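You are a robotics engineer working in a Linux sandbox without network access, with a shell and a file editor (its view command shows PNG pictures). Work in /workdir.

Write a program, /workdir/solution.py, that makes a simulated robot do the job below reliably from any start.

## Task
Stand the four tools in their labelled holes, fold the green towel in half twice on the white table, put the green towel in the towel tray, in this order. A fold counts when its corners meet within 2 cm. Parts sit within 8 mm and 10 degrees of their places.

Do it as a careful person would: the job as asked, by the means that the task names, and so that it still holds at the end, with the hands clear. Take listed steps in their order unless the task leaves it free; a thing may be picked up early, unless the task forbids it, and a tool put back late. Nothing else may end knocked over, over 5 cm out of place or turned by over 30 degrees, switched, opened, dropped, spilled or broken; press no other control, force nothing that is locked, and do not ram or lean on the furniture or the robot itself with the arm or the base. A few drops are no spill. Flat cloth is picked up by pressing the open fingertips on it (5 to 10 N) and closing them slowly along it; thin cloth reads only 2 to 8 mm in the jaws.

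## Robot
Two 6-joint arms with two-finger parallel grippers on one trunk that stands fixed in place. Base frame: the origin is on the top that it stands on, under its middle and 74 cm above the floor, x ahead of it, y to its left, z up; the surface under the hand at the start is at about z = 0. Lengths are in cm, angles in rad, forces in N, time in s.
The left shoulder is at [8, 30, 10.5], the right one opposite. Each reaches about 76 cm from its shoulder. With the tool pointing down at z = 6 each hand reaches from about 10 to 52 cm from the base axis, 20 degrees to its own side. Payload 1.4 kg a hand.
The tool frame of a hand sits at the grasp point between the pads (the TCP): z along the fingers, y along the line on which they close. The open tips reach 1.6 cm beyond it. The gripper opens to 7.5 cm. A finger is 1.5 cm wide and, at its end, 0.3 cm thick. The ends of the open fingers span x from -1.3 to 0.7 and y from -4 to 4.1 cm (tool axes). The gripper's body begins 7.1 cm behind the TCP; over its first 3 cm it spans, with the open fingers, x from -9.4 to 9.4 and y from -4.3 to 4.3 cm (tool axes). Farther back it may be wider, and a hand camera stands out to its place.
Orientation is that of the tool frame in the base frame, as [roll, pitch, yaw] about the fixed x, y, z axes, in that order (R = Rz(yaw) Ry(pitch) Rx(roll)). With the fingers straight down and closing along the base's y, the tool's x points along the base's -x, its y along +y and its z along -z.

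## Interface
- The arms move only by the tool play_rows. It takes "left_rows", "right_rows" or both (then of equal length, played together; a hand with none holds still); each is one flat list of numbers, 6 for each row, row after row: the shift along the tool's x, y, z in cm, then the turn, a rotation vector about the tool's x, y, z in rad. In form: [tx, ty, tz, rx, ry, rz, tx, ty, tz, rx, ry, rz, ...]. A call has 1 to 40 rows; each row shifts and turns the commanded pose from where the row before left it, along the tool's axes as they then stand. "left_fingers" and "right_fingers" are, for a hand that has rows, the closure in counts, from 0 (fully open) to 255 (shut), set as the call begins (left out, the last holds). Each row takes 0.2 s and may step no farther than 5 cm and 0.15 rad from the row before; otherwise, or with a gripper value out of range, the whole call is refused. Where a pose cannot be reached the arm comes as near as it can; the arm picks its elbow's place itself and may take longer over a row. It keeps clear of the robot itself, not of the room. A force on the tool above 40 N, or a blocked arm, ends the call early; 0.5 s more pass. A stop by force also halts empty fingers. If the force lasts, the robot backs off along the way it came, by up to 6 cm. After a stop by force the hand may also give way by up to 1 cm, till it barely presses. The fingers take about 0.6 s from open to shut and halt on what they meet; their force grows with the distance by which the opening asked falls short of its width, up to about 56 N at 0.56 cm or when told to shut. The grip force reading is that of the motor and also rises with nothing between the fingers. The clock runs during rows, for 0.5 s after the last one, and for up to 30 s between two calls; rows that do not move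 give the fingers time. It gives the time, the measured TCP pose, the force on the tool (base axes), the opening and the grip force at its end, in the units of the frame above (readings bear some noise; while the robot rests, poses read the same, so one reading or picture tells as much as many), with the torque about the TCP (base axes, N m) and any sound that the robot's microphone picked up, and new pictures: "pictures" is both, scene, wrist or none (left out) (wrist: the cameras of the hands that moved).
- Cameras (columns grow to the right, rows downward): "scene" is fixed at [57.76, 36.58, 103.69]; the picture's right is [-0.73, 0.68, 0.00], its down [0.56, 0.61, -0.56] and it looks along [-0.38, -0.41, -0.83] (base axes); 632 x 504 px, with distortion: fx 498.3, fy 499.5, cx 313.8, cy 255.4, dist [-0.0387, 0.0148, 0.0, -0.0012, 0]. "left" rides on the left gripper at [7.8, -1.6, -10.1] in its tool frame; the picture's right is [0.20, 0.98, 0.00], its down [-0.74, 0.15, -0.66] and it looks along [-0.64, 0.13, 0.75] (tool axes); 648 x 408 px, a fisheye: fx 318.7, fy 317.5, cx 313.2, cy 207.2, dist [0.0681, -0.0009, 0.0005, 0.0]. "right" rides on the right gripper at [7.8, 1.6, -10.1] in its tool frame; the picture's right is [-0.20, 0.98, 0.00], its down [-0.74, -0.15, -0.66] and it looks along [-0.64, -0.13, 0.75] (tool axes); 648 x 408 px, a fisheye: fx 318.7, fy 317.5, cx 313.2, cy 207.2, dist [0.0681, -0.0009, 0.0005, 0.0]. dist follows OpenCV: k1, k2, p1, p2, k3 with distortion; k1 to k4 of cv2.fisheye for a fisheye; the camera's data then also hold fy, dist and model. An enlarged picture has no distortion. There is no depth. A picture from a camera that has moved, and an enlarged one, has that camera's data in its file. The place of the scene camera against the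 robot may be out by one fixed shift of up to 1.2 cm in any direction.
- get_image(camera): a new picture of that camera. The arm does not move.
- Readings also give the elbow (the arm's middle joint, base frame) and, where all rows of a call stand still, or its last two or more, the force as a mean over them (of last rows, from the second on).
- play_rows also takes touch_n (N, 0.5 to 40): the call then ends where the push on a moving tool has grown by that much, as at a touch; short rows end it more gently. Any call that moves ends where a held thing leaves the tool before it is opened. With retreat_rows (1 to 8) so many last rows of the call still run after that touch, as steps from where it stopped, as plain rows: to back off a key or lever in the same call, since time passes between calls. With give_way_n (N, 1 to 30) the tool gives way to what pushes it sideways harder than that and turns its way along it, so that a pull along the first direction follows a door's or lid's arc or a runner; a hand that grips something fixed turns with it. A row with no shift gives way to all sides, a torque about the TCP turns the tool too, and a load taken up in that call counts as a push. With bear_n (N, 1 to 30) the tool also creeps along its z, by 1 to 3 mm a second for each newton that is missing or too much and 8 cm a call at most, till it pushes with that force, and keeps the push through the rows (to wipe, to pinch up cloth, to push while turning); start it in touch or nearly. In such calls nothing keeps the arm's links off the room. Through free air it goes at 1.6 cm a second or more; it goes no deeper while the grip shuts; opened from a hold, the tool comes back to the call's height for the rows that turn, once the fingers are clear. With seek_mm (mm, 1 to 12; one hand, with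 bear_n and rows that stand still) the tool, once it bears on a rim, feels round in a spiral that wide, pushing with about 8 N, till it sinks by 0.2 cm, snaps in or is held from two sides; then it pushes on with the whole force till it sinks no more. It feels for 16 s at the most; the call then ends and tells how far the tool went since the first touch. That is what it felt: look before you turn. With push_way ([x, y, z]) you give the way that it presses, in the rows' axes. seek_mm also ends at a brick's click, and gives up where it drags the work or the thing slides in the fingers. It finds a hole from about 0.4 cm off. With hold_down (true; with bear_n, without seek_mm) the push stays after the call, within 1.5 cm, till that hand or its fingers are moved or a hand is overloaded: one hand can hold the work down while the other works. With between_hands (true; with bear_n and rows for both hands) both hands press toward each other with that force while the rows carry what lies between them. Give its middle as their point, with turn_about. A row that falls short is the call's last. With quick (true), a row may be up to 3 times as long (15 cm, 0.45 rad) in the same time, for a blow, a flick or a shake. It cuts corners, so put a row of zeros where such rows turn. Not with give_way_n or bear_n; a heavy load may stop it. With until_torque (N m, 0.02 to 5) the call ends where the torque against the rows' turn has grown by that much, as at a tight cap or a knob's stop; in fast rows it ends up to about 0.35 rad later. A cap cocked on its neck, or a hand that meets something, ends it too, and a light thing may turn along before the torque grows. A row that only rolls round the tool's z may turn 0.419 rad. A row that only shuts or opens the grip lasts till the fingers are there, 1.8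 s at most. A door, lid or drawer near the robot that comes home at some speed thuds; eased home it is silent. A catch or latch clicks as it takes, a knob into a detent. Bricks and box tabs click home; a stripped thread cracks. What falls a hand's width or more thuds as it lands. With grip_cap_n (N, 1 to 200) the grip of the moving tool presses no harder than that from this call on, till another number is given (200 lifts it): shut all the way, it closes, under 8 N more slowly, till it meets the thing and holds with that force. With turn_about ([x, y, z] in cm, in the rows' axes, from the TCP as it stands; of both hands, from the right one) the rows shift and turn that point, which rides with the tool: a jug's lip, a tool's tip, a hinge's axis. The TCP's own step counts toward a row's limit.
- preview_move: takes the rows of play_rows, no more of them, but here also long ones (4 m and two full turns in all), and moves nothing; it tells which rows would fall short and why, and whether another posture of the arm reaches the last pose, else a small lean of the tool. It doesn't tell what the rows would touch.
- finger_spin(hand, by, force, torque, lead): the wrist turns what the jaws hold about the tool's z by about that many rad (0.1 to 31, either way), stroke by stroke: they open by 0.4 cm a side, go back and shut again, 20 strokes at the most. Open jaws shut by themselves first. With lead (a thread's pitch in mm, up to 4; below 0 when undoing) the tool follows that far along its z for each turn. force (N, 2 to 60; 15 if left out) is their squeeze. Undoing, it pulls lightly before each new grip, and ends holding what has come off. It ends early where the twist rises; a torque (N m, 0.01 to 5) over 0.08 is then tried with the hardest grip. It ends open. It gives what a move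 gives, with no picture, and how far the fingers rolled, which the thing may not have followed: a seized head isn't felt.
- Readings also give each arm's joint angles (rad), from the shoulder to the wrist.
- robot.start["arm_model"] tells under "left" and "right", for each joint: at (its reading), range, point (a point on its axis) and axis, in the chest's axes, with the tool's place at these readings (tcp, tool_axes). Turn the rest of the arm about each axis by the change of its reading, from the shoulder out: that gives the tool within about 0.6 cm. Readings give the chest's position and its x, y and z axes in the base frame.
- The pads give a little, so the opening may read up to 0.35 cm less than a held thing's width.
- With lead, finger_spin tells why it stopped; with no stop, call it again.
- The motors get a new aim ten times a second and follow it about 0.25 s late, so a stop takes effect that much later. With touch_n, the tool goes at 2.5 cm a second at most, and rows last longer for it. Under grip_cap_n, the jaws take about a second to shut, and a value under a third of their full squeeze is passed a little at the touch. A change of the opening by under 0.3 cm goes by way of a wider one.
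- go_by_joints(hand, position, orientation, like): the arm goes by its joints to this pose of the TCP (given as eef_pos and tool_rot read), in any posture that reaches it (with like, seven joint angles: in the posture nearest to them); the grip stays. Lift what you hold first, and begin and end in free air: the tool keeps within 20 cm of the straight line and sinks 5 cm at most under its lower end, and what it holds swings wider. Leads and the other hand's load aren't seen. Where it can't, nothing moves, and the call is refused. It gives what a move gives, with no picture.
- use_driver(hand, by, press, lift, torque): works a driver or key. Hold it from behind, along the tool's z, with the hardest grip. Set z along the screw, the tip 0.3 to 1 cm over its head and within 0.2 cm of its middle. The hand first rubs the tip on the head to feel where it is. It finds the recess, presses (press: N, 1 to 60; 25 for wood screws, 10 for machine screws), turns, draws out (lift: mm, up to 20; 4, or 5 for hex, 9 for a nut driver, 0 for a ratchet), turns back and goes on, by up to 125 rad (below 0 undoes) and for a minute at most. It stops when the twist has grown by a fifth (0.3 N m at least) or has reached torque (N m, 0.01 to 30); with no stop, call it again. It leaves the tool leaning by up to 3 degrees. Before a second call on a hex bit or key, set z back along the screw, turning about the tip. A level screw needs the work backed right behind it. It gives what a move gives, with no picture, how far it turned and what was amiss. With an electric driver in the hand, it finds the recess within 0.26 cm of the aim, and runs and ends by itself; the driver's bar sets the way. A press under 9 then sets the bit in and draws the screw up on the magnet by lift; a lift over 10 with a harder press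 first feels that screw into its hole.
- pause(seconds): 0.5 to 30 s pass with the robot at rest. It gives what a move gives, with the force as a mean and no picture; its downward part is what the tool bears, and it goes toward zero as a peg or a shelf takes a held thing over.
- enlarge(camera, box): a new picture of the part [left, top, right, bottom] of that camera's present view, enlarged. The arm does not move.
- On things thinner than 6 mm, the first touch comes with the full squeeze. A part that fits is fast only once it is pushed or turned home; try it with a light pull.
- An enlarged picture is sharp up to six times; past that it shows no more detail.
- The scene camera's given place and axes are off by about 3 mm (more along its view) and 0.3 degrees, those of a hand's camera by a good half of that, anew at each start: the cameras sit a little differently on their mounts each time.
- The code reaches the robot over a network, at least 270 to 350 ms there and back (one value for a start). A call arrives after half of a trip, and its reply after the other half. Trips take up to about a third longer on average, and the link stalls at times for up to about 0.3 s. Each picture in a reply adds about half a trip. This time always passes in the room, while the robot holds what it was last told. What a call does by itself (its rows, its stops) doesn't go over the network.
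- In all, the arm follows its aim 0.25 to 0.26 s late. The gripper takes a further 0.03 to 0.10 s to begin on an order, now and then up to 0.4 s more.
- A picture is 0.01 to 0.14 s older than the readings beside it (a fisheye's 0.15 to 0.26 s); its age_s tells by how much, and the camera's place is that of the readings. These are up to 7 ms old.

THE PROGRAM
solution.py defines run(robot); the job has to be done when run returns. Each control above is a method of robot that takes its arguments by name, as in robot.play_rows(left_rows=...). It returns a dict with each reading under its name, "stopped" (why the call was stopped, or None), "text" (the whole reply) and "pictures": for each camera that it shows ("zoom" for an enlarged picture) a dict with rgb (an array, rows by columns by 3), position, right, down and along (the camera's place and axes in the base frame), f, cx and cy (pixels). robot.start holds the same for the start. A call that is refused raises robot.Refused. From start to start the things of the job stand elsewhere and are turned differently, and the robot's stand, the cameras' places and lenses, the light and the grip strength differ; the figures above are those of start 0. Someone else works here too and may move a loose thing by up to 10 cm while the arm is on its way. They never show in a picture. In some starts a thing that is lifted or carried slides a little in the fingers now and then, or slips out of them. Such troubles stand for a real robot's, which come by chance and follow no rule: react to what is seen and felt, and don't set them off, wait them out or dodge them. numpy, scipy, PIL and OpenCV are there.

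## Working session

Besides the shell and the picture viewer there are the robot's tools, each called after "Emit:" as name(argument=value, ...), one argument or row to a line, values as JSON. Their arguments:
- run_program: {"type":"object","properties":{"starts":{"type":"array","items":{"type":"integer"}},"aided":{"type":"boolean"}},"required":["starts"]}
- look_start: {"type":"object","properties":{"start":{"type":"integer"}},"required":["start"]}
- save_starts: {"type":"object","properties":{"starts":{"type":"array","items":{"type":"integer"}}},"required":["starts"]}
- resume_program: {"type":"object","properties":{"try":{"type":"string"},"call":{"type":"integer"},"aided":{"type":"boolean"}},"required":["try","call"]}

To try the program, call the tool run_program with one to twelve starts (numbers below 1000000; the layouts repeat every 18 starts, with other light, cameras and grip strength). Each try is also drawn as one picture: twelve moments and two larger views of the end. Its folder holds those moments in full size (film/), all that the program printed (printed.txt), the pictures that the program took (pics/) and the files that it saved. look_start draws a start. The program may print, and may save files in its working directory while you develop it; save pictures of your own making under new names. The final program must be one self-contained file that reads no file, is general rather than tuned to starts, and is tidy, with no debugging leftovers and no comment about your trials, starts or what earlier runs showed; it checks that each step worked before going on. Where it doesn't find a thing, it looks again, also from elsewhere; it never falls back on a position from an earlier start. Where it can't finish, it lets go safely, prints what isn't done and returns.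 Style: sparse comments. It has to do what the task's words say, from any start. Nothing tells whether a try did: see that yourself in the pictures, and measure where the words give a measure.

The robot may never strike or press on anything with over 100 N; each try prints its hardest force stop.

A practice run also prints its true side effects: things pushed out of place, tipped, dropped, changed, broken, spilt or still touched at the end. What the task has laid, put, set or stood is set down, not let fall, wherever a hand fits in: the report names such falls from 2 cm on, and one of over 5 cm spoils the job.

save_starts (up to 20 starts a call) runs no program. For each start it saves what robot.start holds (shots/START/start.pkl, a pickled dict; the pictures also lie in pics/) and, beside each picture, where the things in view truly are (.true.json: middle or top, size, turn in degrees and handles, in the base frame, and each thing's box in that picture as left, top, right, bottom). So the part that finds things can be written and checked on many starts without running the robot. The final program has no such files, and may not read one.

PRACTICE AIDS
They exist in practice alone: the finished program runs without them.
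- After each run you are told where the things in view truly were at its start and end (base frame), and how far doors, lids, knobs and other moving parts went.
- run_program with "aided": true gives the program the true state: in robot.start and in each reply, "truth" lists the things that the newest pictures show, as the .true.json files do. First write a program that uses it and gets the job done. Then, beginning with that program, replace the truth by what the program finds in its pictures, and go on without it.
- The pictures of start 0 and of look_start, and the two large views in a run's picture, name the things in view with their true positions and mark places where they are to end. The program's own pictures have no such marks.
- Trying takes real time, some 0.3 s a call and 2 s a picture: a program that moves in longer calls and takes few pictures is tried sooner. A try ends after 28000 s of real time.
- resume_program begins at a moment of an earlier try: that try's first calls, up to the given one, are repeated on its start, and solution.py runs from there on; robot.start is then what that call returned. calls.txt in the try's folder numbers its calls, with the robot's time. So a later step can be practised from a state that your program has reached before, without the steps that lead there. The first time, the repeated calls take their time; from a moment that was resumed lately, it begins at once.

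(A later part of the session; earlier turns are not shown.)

Emit:
run_program(
  starts=[18,19,20,23,24,28,29,30,32,35],
  aided=true,
)

```text
start 18: the program ran to its end; ended at 782 s after 361 calls; force stops 0; side effects: none; picture: runs/048_start18/film.png
truly, at the start (base frame, cm): plate cleaner bottle middle [26.2, -31.0, 5.8], turned 92.0 degrees; bed glue tube middle [40.9, -28.5, 4.6], turned 108.0 degrees; nozzle needle tube middle [36.2, -41.9, 3.7], turned 69.0 degrees; nozzle brush middle [39.9, -46.7, 1.0], turned -95.0 degrees; green towel middle [26.6, -9.2, 1.6], its own corners [[21.3, -13.7, 0.1], [30.3, -19.5, 1.0], [28.5, 3.7, 0.1], [23.9, 1.1, 0.1]], 24% lying open; white table top [15.5, -14.0, 0.0], turned -90.0 degrees; tray top [28.4, 19.9, 0.4], turned 96.0 degrees; towel tray middle [28.4, 19.9, 1.3], turned 96.0 degrees; red motor plug middle [35.3, 43.8, 0.6], turned -180.0 degrees; blue motor plug middle [40.0, 48.8, 0.6], turned -180.0 degrees; green motor plug middle [25.9, 44.8, 0.6], turned -180.0 degrees; yellow motor plug middle [30.6, 49.8, 0.6], turned -180.0 degrees
truly, at the end (base frame, cm): plate cleaner bottle middle [15.5, -53.4, 6.2], turned 22.0 degrees; bed glue tube middle [15.5, -48.4, 5.0], turned 38.0 degrees; nozzle needle tube middle [15.5, -43.8, 4.1], turned 19.0 degrees; nozzle brush middle [15.5, -39.4, 6.9], turned -18.0 degrees; green towel middle [26.9, -15.9, 0.6], its own corners [[41.1, -12.2, 0.1], [20.6, 5.5, 0.3], [42.7, -16.9, 0.7], [25.7, -36.4, 0.1]], 54% lying open; white table top [15.5, -14.0, 0.0], turned -90.0 degrees; tray top [28.4, 19.9, 0.4], turned 96.0 degrees; towel tray middle [28.4, 19.9, 1.3], turned 96.0 degrees; green motor plug middle [25.9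, 44.8, 0.6], turned -180.0 degrees; red motor plug middle [35.3, 43.8, 0.6], turned -180.0 degrees; wiring chart middle [-3.4, 66.0, 13.3], turned 90.0 degrees
max 42.2 42.2

start 19: the program ran to its end; ended at 703 s after 317 calls; force stops 0; side effects: none; picture: runs/048_start19/film.png
truly, at the start (base frame, cm): plate cleaner bottle middle [26.2, -37.7, 5.8], turned 55.0 degrees; bed glue tube middle [36.1, -43.5, 4.6], turned 63.0 degrees; nozzle needle tube middle [34.8, -34.1, 3.7], turned 107.0 degrees; nozzle brush middle [30.2, -56.7, 1.0], turned -65.0 degrees; green towel middle [26.6, -9.2, 1.6], its own corners [[21.3, -13.7, 0.1], [30.3, -19.5, 1.0], [28.5, 3.7, 0.1], [23.9, 1.1, 0.1]], 24% lying open; white table top [15.5, -14.0, 0.0], turned -90.0 degrees; tray top [28.8, 22.7, 0.4], turned 92.0 degrees; towel tray middle [28.8, 22.7, 1.3], turned 92.0 degrees; red motor plug middle [35.3, 43.8, 0.6], turned -180.0 degrees; blue motor plug middle [40.0, 48.8, 0.6], turned -180.0 degrees; green motor plug middle [25.9, 44.8, 0.6], turned -180.0 degrees; yellow motor plug middle [30.6, 49.8, 0.6], turned -180.0 degrees
truly, at the end (base frame, cm): plate cleaner bottle middle [15.6, -53.2, 6.2], turned 8.0 degrees; bed glue tube middle [15.5, -48.3, 5.0], turned 23.0 degrees; nozzle needle tube middle [15.6, -43.9, 4.1], turned 48.0 degrees; nozzle brush middle [15.6, -39.4, 6.9], turned -20.0 degrees; green towel middle [22.5, -11.7, 1.0], its own corners [[33.3, -0.9, 0.7], [15.8, 2.7, 3.0], [38.6, -16.4, 1.5], [25.0, -34.2, 0.1]], 48% lying open; white table top [15.5, -14.0, 0.0], turned -90.0 degrees; tray top [28.8, 22.7, 0.4], turned 92.0 degrees; towel tray middle [28.8, 22.7, 1.3], turned 92.0 degrees; green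 motor plug middle [25.9, 44.8, 0.6], turned -180.0 degrees; red motor plug middle [35.3, 43.8, 0.6], turned -180.0 degrees; yellow motor plug middle [30.6, 49.8, 0.6], turned -180.0 degrees; blue motor plug middle [40.0, 48.8, 0.6], turned -180.0 degrees; wiring chart middle [-3.4, 66.0, 13.3], turned 90.0 degrees
max 38.0 38.1

start 20: the program ran to its end; ended at 697 s after 322 calls; force stops 0; side effects: none; picture: runs/048_start20/film.png
truly, at the start (base frame, cm): plate cleaner bottle middle [38.6, -26.3, 5.8], turned 109.0 degrees; bed glue tube middle [33.1, -35.1, 4.6], turned 111.0 degrees; nozzle needle tube middle [38.6, -40.3, 3.7], turned 83.0 degrees; nozzle brush middle [32.1, -53.7, 1.0], turned -82.0 degrees; green towel middle [26.6, -9.2, 1.6], its own corners [[21.3, -13.7, 0.1], [30.3, -19.5, 1.0], [28.5, 3.7, 0.1], [23.9, 1.1, 0.1]], 24% lying open; white table top [15.5, -14.0, 0.0], turned -90.0 degrees; tray top [31.0, 21.3, 0.4], turned 87.0 degrees; towel tray middle [31.0, 21.3, 1.3], turned 87.0 degrees; red motor plug middle [35.3, 43.8, 0.6], turned -180.0 degrees; blue motor plug middle [40.0, 48.8, 0.6], turned -180.0 degrees; green motor plug middle [25.9, 44.8, 0.6], turned -180.0 degrees; yellow motor plug middle [30.6, 49.8, 0.6], turned -180.0 degrees
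truly, at the end (base frame, cm): plate cleaner bottle middle [15.6, -53.4, 6.2], turned 40.0 degrees; bed glue tube middle [15.4, -48.4, 5.0], turned 60.0 degrees; nozzle needle tube middle [15.5, -43.9, 4.1], turned 33.0 degrees; nozzle brush middle [15.6, -39.3, 6.9], turned -18.0 degrees; green towel middle [27.5, -15.5, 0.3], its own corners [[33.5, 2.6, 0.7], [29.4, 4.3, 0.1], [39.5, -31.7, 0.2], [32.6, -36.3, 0.2]], 54% lying open; white table top [15.5, -14.0, 0.0], turned -90.0 degrees; tray top [31.0, 21.3, 0.4], turned 87.0 degrees; towel tray middle [31.0, 21.3, 1.3], turned 87.0 degrees; green motor plug middle [25.9, 44.8, 0.6], turned -180.0 degrees; red motor plug middle [35.3, 43.8, 0.6], turned -180.0 degrees; yellow motor plug middle [30.6, 49.8, 0.6], turned -180.0 degrees; blue motor plug middle [40.0, 48.8, 0.6], turned -180.0 degrees; wiring chart middle [-3.4, 66.0, 13.3], turned 90.0 degrees
max 40.7 40.7

start 23: the program crashed; ended at 383 s after 183 calls; force stops 0; side effects: none; picture: runs/048_start23/film.png
truly, at the start (base frame, cm): plate cleaner bottle middle [28.3, -34.4, 5.8], turned 105.0 degrees; bed glue tube middle [26.8, -28.8, 4.6], turned 83.0 degrees; nozzle needle tube middle [25.1, -40.9, 3.7], turned 64.0 degrees; nozzle brush middle [40.3, -41.1, 1.0], turned -110.0 degrees; green towel middle [26.6, -9.2, 1.6], its own corners [[21.3, -13.7, 0.1], [30.3, -19.5, 1.0], [28.5, 3.7, 0.1], [23.9, 1.1, 0.1]], 24% lying open; tray top [32.7, 21.3, 0.4], turned 97.0 degrees; towel tray middle [32.7, 21.3, 1.3], turned 97.0 degrees; red motor plug middle [35.3, 43.8, 0.6], turned -180.0 degrees; blue motor plug middle [40.0, 48.8, 0.6], turned -180.0 degrees; green motor plug middle [25.9, 44.8,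 0.6], turned -180.0 degrees; yellow motor plug middle [30.6, 49.8, 0.6], turned -180.0 degrees
truly, at the end (base frame, cm): plate cleaner bottle middle [15.5, -53.3, 6.2], turned 46.0 degrees; bed glue tube middle [15.5, -48.4, 5.0], turned -28.0 degrees; nozzle needle tube middle [15.6, -43.9, 4.1], turned 34.0 degrees; nozzle brush middle [15.6, -39.3, 6.9], turned -18.0 degrees; green towel middle [19.7, -12.2, 0.6], its own corners [[27.8, -28.9, 0.1], [23.7, -34.1, 0.2], [31.5, 1.7, 0.1], [15.2, 3.9, 0.1]], 47% lying open; white table top [15.5, -14.0, 0.0], turned -90.0 degrees; tray top [32.7, 21.3, 0.4], turned 97.0 degrees; towel tray middle [32.7, 21.3, 1.3], turned 97.0 degrees; green motor plug middle [25.9, 44.8, 0.6], turned -180.0 degrees; red motor plug middle [35.3, 43.8, 0.6], turned -180.0 degrees; yellow motor plug middle [30.6, 49.8, 0.6], turned -180.0 degrees; blue motor plug middle [40.0, 48.8, 0.6], turned -180.0 degrees; wiring chart middle [-3.4, 66.0, 13.3], turned 90.0 degrees
Traceback (most recent call last):
  File "solution.py", line 1964, in run
    try: _run(ROBOT)
         ~~~~^^^^^^^
  File "solution.py", line 1862, in run
    towel.run(tools.obstacles())
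    ~~~~~~~~~^^^^^^^^^^^^^^^^^^^
  File "solution.py", line 1590, in run
    self.advance(self.survey())
    ~~~~~~~~~~~~^^^^^^^^^^^^^^^
  File "solution.py", line 1605, in advance
    if (self.stage == 0 or self.tries[self.stage] <= 4) and self.steps[self.stage](shape):
                                                            ~~~~~~~~~~~~~~~~~~~~~~^^^^^^^
  File "solution.py", line 1716, in lay_by_edge
    edges.sort(key=lambda edge: -edge.clean - 2 - 0.1 * edge.inward[0] if edge.free.all()
    ~~~~~~~~~~^^^^^^^^^^^^^^^^^^^^^^^^^^^^^^^^^^^^^^^^^^^^^^^^^^^^^^^^^^^^^^^^^^^^^^^^^^^
  File "solution.py", line 1716, in <lambda>
    edges.sort(key=lambda edge: -edge.clean - 2 - 0.1 * edge.inward[0] if edge.free.all()
                                ^^^^^^^^^^^
TypeError: The numpy boolean negative, the `-` operator, is not supported, use the `~` operator or the logical_not function instead.

start 24: the program ran to its end; ended at 585 s after 277 calls; force stops 0; side effects: none; picture: runs/048_start24/film.png
truly, at the start (base frame, cm): plate cleaner bottle middle [28.0, -38.0, 5.8], turned 69.0 degrees; bed glue tube middle [23.9, -26.7, 4.6], turned 115.0 degrees; nozzle needle tube middle [29.0, -44.7, 3.7], turned 59.0 degrees; nozzle brush middle [36.1, -51.3, 1.0], turned -88.0 degrees; green towel middle [26.6, -9.2, 1.6], its own corners [[21.3, -13.7, 0.1], [30.3, -19.5, 1.0], [28.5, 3.7, 0.1], [23.9, 1.1, 0.1]], 24% lying open; white table top [15.5, -14.0, 0.0], turned -90.0 degrees; tray top [32.5, 20.6, 0.4], turned 94.0 degrees; towel tray middle [32.5, 20.6, 1.3], turned 94.0 degrees; red motor plug middle [35.3, 43.8, 0.6], turned -180.0 degrees; blue motor plug middle [40.0, 48.8, 0.6], turned -180.0 degrees; green motor plug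 middle [25.9, 44.8, 0.6], turned -180.0 degrees; yellow motor plug middle [30.6, 49.8, 0.6], turned -180.0 degrees
truly, at the end (base frame, cm): plate cleaner bottle middle [15.6, -53.2, 6.2], turned 19.0 degrees; bed glue tube middle [15.5, -48.3, 5.0], turned 45.0 degrees; nozzle needle tube middle [15.5, -43.8, 4.1], turned 28.0 degrees; nozzle brush middle [16.0, -39.1, 6.9], turned -18.0 degrees; green towel middle [23.6, -11.7, 0.8], its own corners [[29.5, -6.5, 1.2], [10.6, 1.4, 2.0], [36.0, -16.7, 1.4], [23.8, -34.0, 0.7]], 46% lying open; white table top [15.5, -14.0, 0.0], turned -90.0 degrees; tray top [32.5, 20.6, 0.4], turned 94.0 degrees; towel tray middle [32.5, 20.6, 1.3], turned 94.0 degrees; green motor plug middle [25.9, 44.8, 0.6], turned -180.0 degrees; red motor plug middle [35.3, 43.8, 0.6], turned -180.0 degrees; yellow motor plug middle [30.6, 49.8, 0.6], turned -180.0 degrees; blue motor plug middle [40.0, 48.8, 0.6], turned -180.0 degrees; wiring chart middle [-3.4, 66.0, 13.3], turned 90.0 degrees
max 37.8 37.8

start 28: the program ran to its end; ended at 325 s after 152 calls; force stops 0; side effects: none; picture: runs/048_start28/film.png
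truly, at the start (base frame, cm): plate cleaner bottle middle [37.9, -27.9, 5.8], turned 121.0 degrees; bed glue tube middle [37.0, -39.8, 4.6], turned 82.0 degrees; nozzle needle tube middle [33.6, -35.2, 3.7], turned 78.0 degrees; nozzle brush middle [28.9, -53.0, 1.0], turned -109.0 degrees; green towel middle [26.6, -9.2, 1.6], its own corners [[21.3, -13.7, 0.1], [30.3, -19.5, 1.0], [28.5, 3.7, 0.1], [23.9, 1.1, 0.1]], 24% lying open; tray top [31.5, 18.1, 0.4], turned 83.0 degrees; towel tray middle [31.5, 18.1, 1.3], turned 83.0 degrees; red motor plug middle [35.3, 43.8, 0.6], turned -180.0 degrees; blue motor plug middle [40.0, 48.8, 0.6], turned -180.0 degrees; green motor plug middle [25.9, 44.8, 0.6], turned -180.0 degrees; yellow motor plug middle [30.6, 49.8, 0.6], turned -180.0 degrees
truly, at the end (base frame, cm): plate cleaner bottle middle [15.5, -53.4, 6.2], turned 48.0 degrees; bed glue tube middle [15.4, -48.4, 5.0], turned 31.0 degrees; nozzle needle tube middle [15.5, -43.9, 4.1], turned 30.0 degrees; nozzle brush middle [15.2, -39.6, 6.9], turned -20.0 degrees; green towel middle [20.2, -25.0, 1.5], its own corners [[24.1, -15.8, 0.1], [17.6, -15.1, 0.1], [31.5, -35.3, 0.1], [32.6, -30.7, 0.1]], 29% lying open; white table top [15.5, -14.0, 0.0], turned -90.0 degrees; tray top [31.5, 18.1, 0.4], turned 83.0 degrees; green motor plug middle [25.9, 44.8, 0.6], turned -180.0 degrees; towel tray middle [31.5, 18.1, 1.3], turned 83.0 degrees; red motor plug middle [35.3, 43.8, 0.6], turned -180.0 degrees; yellow motor plug middle [30.6, 49.8, 0.6], turned -180.0 degrees; blue motor plug middle [40.0, 48.8, 0.6], turned -180.0 degrees; wiring chart middle [-3.4, 66.0, 13.3], turned 90.0 degrees
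max 24.5 24.5

start 29: the program ran to its end; ended at 313 s after 140 calls; force stops 0; side effects: none; picture: runs/048_start29/film.png
truly, at the start (base frame, cm): plate cleaner bottle middle [26.9, -33.2, 5.8], turned 92.0 degrees; bed glue tube middle [44.4, -32.7, 4.6], turned 79.0 degrees; nozzle needle tube middle [27.9, -41.3, 3.7], turned 116.0 degrees; nozzle brush middle [40.1, -43.4, 1.0], turned -89.0 degrees; green towel middle [26.6, -9.2, 1.6], its own corners [[21.3, -13.7, 0.1], [30.3, -19.5, 1.0], [28.5, 3.7, 0.1], [23.9, 1.1, 0.1]], 24% lying open; white table top [15.5, -14.0, 0.0], turned -90.0 degrees; tray top [27.2, 22.0, 0.4], turned 96.0 degrees; towel tray middle [27.2, 22.0, 1.3], turned 96.0 degrees; red motor plug middle [35.3, 43.8, 0.6], turned -180.0 degrees; blue motor plug middle [40.0, 48.8, 0.6], turned -180.0 degrees; green motor plug middle [25.9, 44.8, 0.6], turned -180.0 degrees; yellow motor plug middle [30.6, 49.8, 0.6], turned -180.0 degrees
truly, at the end (base frame, cm): plate cleaner bottle middle [15.6, -53.2, 6.2], turned 33.0 degrees; bed glue tube middle [15.6, -48.4, 5.0], turned 19.0 degrees; nozzle needle tube middle [15.5, -43.8, 4.1], turned 76.0 degrees; nozzle brush middle [15.6, -39.4, 6.9], turned -17.0 degrees; green towel middle [22.8, -23.9, 1.8], its own corners [[25.5, -27.9, 3.5], [26.1, -23.9, 0.1], [13.8, -8.1, 0.1], [29.2, -13.7, 1.9]], 29% lying open; white table top [15.5, -14.0, 0.0], turned -90.0 degrees; tray top [27.2, 22.0, 0.4], turned 96.0 degrees; towel tray middle [27.2, 22.0, 1.3], turned 96.0 degrees; green motor plug middle [25.9, 44.8, 0.6], turned -180.0 degrees; red motor plug middle [35.3, 43.8, 0.6], turned -180.0 degrees; yellow motor plug middle [30.6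, 49.8, 0.6], turned -180.0 degrees; blue motor plug middle [40.0, 48.8, 0.6], turned -180.0 degrees; wiring chart middle [-3.4, 66.0, 13.3], turned 90.0 degrees
max 23.0 23.2

start 30: the program ran to its end; ended at 769 s after 325 calls; force stops 0; side effects: none; picture: runs/048_start30/film.png
truly, at the start (base frame, cm): plate cleaner bottle middle [34.2, -33.8, 5.8], turned 108.0 degrees; bed glue tube middle [27.8, -39.8, 4.6], turned 67.0 degrees; nozzle needle tube middle [25.1, -47.4, 3.7], turned 95.0 degrees; nozzle brush middle [38.8, -44.0, 1.0], turned -125.0 degrees; green towel middle [26.6, -9.2, 1.6], its own corners [[21.3, -13.7, 0.1], [30.3, -19.5, 1.0], [28.5, 3.7, 0.1], [23.9, 1.1, 0.1]], 24% lying open; white table top [15.5, -14.0, 0.0], turned -90.0 degrees; tray top [29.1, 18.9, 0.4], turned 104.0 degrees; red motor plug middle [35.3, 43.8, 0.6], turned -180.0 degrees; towel tray middle [29.1, 18.9, 1.3], turned 104.0 degrees; blue motor plug middle [40.0, 48.8, 0.6], turned -180.0 degrees; green motor plug middle [25.9, 44.8, 0.6], turned -180.0 degrees; yellow motor plug middle [30.6, 49.8, 0.6], turned -180.0 degrees
truly, at the end (base frame, cm): plate cleaner bottle middle [15.5, -53.3, 6.2], turned 48.0 degrees; bed glue tube middle [15.5, -48.4, 5.0], turned 27.0 degrees; nozzle needle tube middle [15.5, -43.9, 4.1], turned 65.0 degrees; nozzle brush middle [15.6, -39.3, 6.9], turned -19.0 degrees; green towel middle [21.9, -22.4, 1.5], its own corners [[25.3, -31.4, 0.1], [23.8, -30.9, 2.2], [25.0, -13.5, 0.9], [17.8, -10.1, 0.1]], 35% lying open; white table top [15.5, -14.0, 0.0], turned -90.0 degrees; tray top [29.1, 18.9, 0.4], turned 104.0 degrees; towel tray middle [29.1, 18.9, 1.3], turned 104.0 degrees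; green motor plug middle [25.9, 44.8, 0.6], turned -180.0 degrees; red motor plug middle [35.3, 43.8, 0.6], turned -180.0 degrees; yellow motor plug middle [30.6, 49.8, 0.6], turned -180.0 degrees; blue motor plug middle [40.0, 48.8, 0.6], turned -180.0 degrees; wiring chart middle [-3.4, 66.0, 13.3], turned 90.0 degrees
max 22.6 22.6

start 32: the program ran to its end; ended at 800 s after 362 calls; force stops 0; side effects: none; picture: runs/048_start32/film.png
truly, at the start (base frame, cm): plate cleaner bottle middle [37.1, -25.9, 5.8], turned 52.0 degrees; bed glue tube middle [30.2, -39.2, 4.6], turned 114.0 degrees; nozzle needle tube middle [27.2, -45.1, 3.7], turned 86.0 degrees; nozzle brush middle [29.5, -51.6, 1.0], turned -87.0 degrees; green towel middle [26.6, -9.2, 1.6], its own corners [[21.3, -13.7, 0.1], [30.3, -19.5, 1.0], [28.5, 3.7, 0.1], [23.9, 1.1, 0.1]], 24% lying open; white table top [15.5, -14.0, 0.0], turned -90.0 degrees; tray top [32.7, 19.7, 0.4], turned 108.0 degrees; towel tray middle [32.7, 19.7, 1.3], turned 108.0 degrees; red motor plug middle [35.3, 43.8, 0.6], turned -180.0 degrees; blue motor plug middle [40.0, 48.8, 0.6], turned -180.0 degrees; green motor plug middle [25.9, 44.8, 0.6], turned -180.0 degrees; yellow motor plug middle [30.6, 49.8, 0.6], turned -180.0 degrees
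truly, at the end (base frame, cm): plate cleaner bottle middle [15.5, -53.4, 6.2], turned -30.0 degrees; bed glue tube middle [15.4, -48.4, 5.0], turned 74.0 degrees; nozzle needle tube middle [15.5, -43.8, 4.1], turned 54.0 degrees; nozzle brush middle [28.1, -42.4, 0.8], turned 173.0 degrees; green towel middle [25.2, -19.4, 1.7], its own corners [[24.7, -34.6, 0.8], [26.4, -36.1, 0.7], [30.6, -5.5, 0.1], [27.7, -4.6, 0.1]], 26% lying open; white table top [15.5, -14.0, 0.0], turned -90.0 degrees; tray top [32.7, 19.7, 0.4], turned 108.0 degrees; towel tray middle [32.7, 19.7, 1.3], turned 108.0 degrees; green motor plug middle [25.9, 44.8, 0.6], turned -180.0 degrees; red motor plug middle [35.3, 43.8, 0.6], turned -180.0 degrees; yellow motor plug middle [30.6, 49.8, 0.6], turned -180.0 degrees; blue motor plug middle [40.0, 48.8, 0.6], turned -180.0 degrees; wiring chart middle [-3.4, 66.0, 13.3], turned 90.0 degrees
max 31.5 31.5

start 35: the program ran to its end; ended at 416 s after 192 calls; force stops 0; side effects: none; picture: runs/048_start35/film.png
truly, at the start (base frame, cm): plate cleaner bottle middle [31.2, -25.8, 5.8], turned 72.0 degrees; bed glue tube middle [25.0, -35.5, 4.6], turned 62.0 degrees; nozzle needle tube middle [30.0, -38.6, 3.7], turned 63.0 degrees; nozzle brush middle [27.7, -53.5, 1.0], turned -52.0 degrees; green towel middle [26.6, -9.2, 1.6], its own corners [[21.3, -13.7, 0.1], [30.3, -19.5, 1.0], [28.5, 3.7, 0.1], [23.9, 1.1, 0.1]], 24% lying open; white table top [15.5, -14.0, 0.0], turned -90.0 degrees; tray top [27.1, 19.1, 0.4], turned 98.0 degrees; red motor plug middle [35.3, 43.8, 0.6], turned -180.0 degrees; towel tray middle [27.1, 19.1, 1.3], turned 98.0 degrees; blue motor plug middle [40.0, 48.8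, 0.6], turned -180.0 degrees; green motor plug middle [25.9, 44.8, 0.6], turned -180.0 degrees; yellow motor plug middle [30.6, 49.8, 0.6], turned -180.0 degrees
truly, at the end (base frame, cm): plate cleaner bottle middle [15.5, -53.2, 6.2], turned -8.0 degrees; bed glue tube middle [15.6, -48.3, 5.0], turned 12.0 degrees; nozzle needle tube middle [15.4, -43.9, 4.1], turned 12.0 degrees; nozzle brush middle [15.5, -39.3, 6.9], turned -19.0 degrees; green towel middle [24.1, -11.9, 1.5], its own corners [[38.2, -17.4, 0.1], [22.1, -28.9, 2.1], [17.2, -1.2, 0.1], [12.9, 3.2, 1.9]], 29% lying open; white table top [15.5, -14.0, 0.0], turned -90.0 degrees; tray top [27.1, 19.1, 0.4], turned 98.0 degrees; towel tray middle [27.1, 19.1, 1.3], turned 98.0 degrees; green motor plug middle [25.9, 44.8, 0.6], turned -180.0 degrees; red motor plug middle [35.3, 43.8, 0.6], turned -180.0 degrees; yellow motor plug middle [30.6, 49.8, 0.6], turned -180.0 degrees; wiring chart middle [-3.4, 66.0, 13.3], turned 90.0 degrees
max 33.4 33.4
```

```bash
cd /workdir
cat > dev/sm.py <<'EOF'
# compact story of the towel part of each start of a run
import sys,glob,re
for d in sorted(glob.glob('/workdir/runs/%03d_*'%int(sys.argv[1]))):
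    if len(sys.argv)>2 and d.split('start')[1] not in sys.argv[2:]: continue
    out=[]; on=False
    for l in open(d+'/notes.txt'):
        m=re.match(r'\[(\d+) \d+s\] (.*)',l); n,t=(m[1],m[2]) if m else ('',l.strip())
        if 'TOOLS DONE' in t or t.startswith('=='): on=True
        if t.startswith('Trying') or t.startswith('Giving'): out.append('<'+t[14:60]+'>')
        if not on: continue
        if t.startswith('=='):
            if out and out[-1].startswith('@'+n+' '): out.pop()
            out.append('@%s %s'%(n,t.split()[1].replace('lay_by_','').upper()))
        elif t.startswith('gripped'): out.append('g'+re.match(r'gripped \[(.*?)\]',t)[1].replace('0.','.').replace(' ',''))
        elif t.startswith('hangs'):
            z=[round(c[2]) for c in eval(t[t.index('['):])] if '[' in t else ''; out.append('h%d:%.0f%s'%(int(n),float(t.split()[1]),str(z).replace(' ','')))
        elif t.startswith('span'): out.append('span%s:%.1f'%(n,float(t.split()[1])))
        elif t.startswith('END'): out.append(t[t.index('max'):] if 'max' in t else t)
        elif t.startswith('Not done'): out.append('NOTDONE')
    print(d.split('start')[1]+':',' '.join(out)[:1500])
EOF
python3 dev/sm.py 48
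```

```text
18: @89 DIAGONAL g.14 h103:45[22,50,13,2] g.33 h127:45[11,8,33,43] g.18 span142:31.7 @152 EDGE g.22,.01 <the right hand does not hold the towel> @173 DIAGONAL g.29 h188:45[3,14,52,24] g.22 h210:45[49,28,4,14] g.17 span232:32.6 @242 DIAGONAL g.2 h257:42[22,44,25,12] g.2 h274:38[21,9,22,44] g.33 span296:31.4 @306 EDGE g.03,.18 <the left hand does not hold the towel> @329 EDGE g.17,.23 @361 DIAGONAL max 42.2 42.2 real time 1148 cpu 35
19: @112 DIAGONAL g.2 h124:45[4,11,47,29] g.32 h145:45[50,22,8,20] g.24 span161:25.7 @171 DIAGONAL g.28 h184:45[50,24,3,11] g.21 h205:45[1,13,49,22] g.29 span226:32.5 @236 DIAGONAL g.2 h250:45[24,51,14,4] g.22 h268:45[14,3,24,51] g.34 span288:36.0 @298 EDGE <the towel is no longer as it was> @317 DIAGONAL max 38.0 38.1 real time 1028 cpu 32
20: @105 DIAGONAL <the towel is no longer as it was> @119 DIAGONAL g.24 h134:45[8,15,49,34] <the towel is no longer as it was> @146 DIAGONAL g.2 h159:45[28,55,17,6] g.22 h179:38[14,11,42,45] g.28 span202:36.1 @212 EDGE g.21,.26 @246 EDGE <the towel is no longer as it was> @266 EDGE <the towel is no longer as it was> @285 EDGE g.26,.86 @322 DIAGONAL max 40.7 40.7 real time 982 cpu 32
23: @97 DIAGONAL <the towel is no longer as it was> @114 DIAGONAL g.26 h127:40[17,10,40,53] g.25 h152:38[41,46,13,12] g.31 span173:34.5 @183 EDGE max 38.9 38.9 real time 554 cpu 19
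24: @85 DIAGONAL g.2 h101:45[21,49,12,1] g.26 h123:44[9,6,33,42] g.23 span138:32.3 @148 DIAGONAL g.24 h163:45[47,27,2,10] g.3 h185:45[1,13,48,23] g.3 span202:36.1 @212 DIAGONAL g.46 h228:45[22,47,11,2] g.13 h246:45[11,2,20,48] g.22 span267:36.7 @277 DIAGONAL max 37.8 37.8 real time 847 cpu 28
28: @102 DIAGONAL <the towel is no longer as it was> @107 DIAGONAL g.39 h124:39[13,10,37,52] <the towel is no longer as it was> @136 DIAGONAL <the towel is no longer as it was> @152 DIAGONAL max 24.5 24.5 real time 414 cpu 19
29: @83 DIAGONAL g.17 h97:45[21,49,12,1] <the towel is no longer as it was> @109 DIAGONAL <the towel is no longer as it was> @114 DIAGONAL g.29 h128:37[44,24,11,19] <the towel is no longer as it was> @140 DIAGONAL max 23.0 23.2 real time 406 cpu 20
30: @84 DIAGONAL g.21 h100:45[23,51,13,2] g.21 h122:43[9,7,35,41] g.42 span145:36.0 @155 EDGE <the towel is no longer as it was> @162 EDGE <the towel is no longer as it was> @169 EDGE <the towel is no longer as it was> @176 EDGE <the towel is no longer as it was> @183 DIAGONAL g.36 h196:43[49,29,5,15] g.26 h220:43[6,14,49,30] g.18 span237:27.2 @247 EDGE <the towel is no longer as it was> @254 EDGE <the towel is no longer as it was> @261 EDGE <the towel is no longer as it was> @268 EDGE <the towel is no longer as it was> @275 DIAGONAL g.14 h292:45[15,7,26,52] g.36 h313:41[35,44,13,10] <the towel is no longer as it was> @325 DIAGONAL max 22.6 22.6 real time 1053 cpu 45
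32: @97 DIAGONAL g.17 h112:45[22,51,14,4] g.27 h136:45[19,7,24,50] g.27 span154:32.8 @164 DIAGONAL g.36 h179:44[21,10,28,48] g.21 h199:45[53,25,3,15] g.22 span215:29.2 @225 DIAGONAL g.37 h240:43[8,19,48,26] g.23 h262:43[53,25,4,15] g.31 span278:37.3 @288 EDGE g.18,.21 <the right hand cannot reach far enough> @310 EDGE g.26,.34 <the right hand cannot reach far enough> @334 EDGE g.26,.77 <stopped in row 19 (right hand): the arm was bl> @362 DIAGONAL max 31.5 31.5 real time 1232 cpu 36
35: @102 DIAGONAL g.19 h115:41[4,10,47,28] <the towel is no longer as it was> @127 DIAGONAL <the towel is no longer as it was> @132 DIAGONAL g.2 h144:45[6,9,44,33] g.19 h165:45[24,50,13,2] g.19 span182:31.7 @192 DIAGONAL max 33.4 33.4 real time 597 cpu 23
```

```bash
cd /workdir && wc -l src/*.py
```

```text
   54 src/00_head.py
   95 src/10_camera.py
   64 src/12_colour.py
  104 src/20_arm.py
   84 src/22_fit.py
  118 src/24_room.py
  148 src/30_rig.py
  146 src/40_things.py
  383 src/50_tools.py
   30 src/55_tray.py
  116 src/60_cloth.py
  198 src/70_hands.py
  305 src/80_towel.py
   21 src/90_run.py
 1866 total
```

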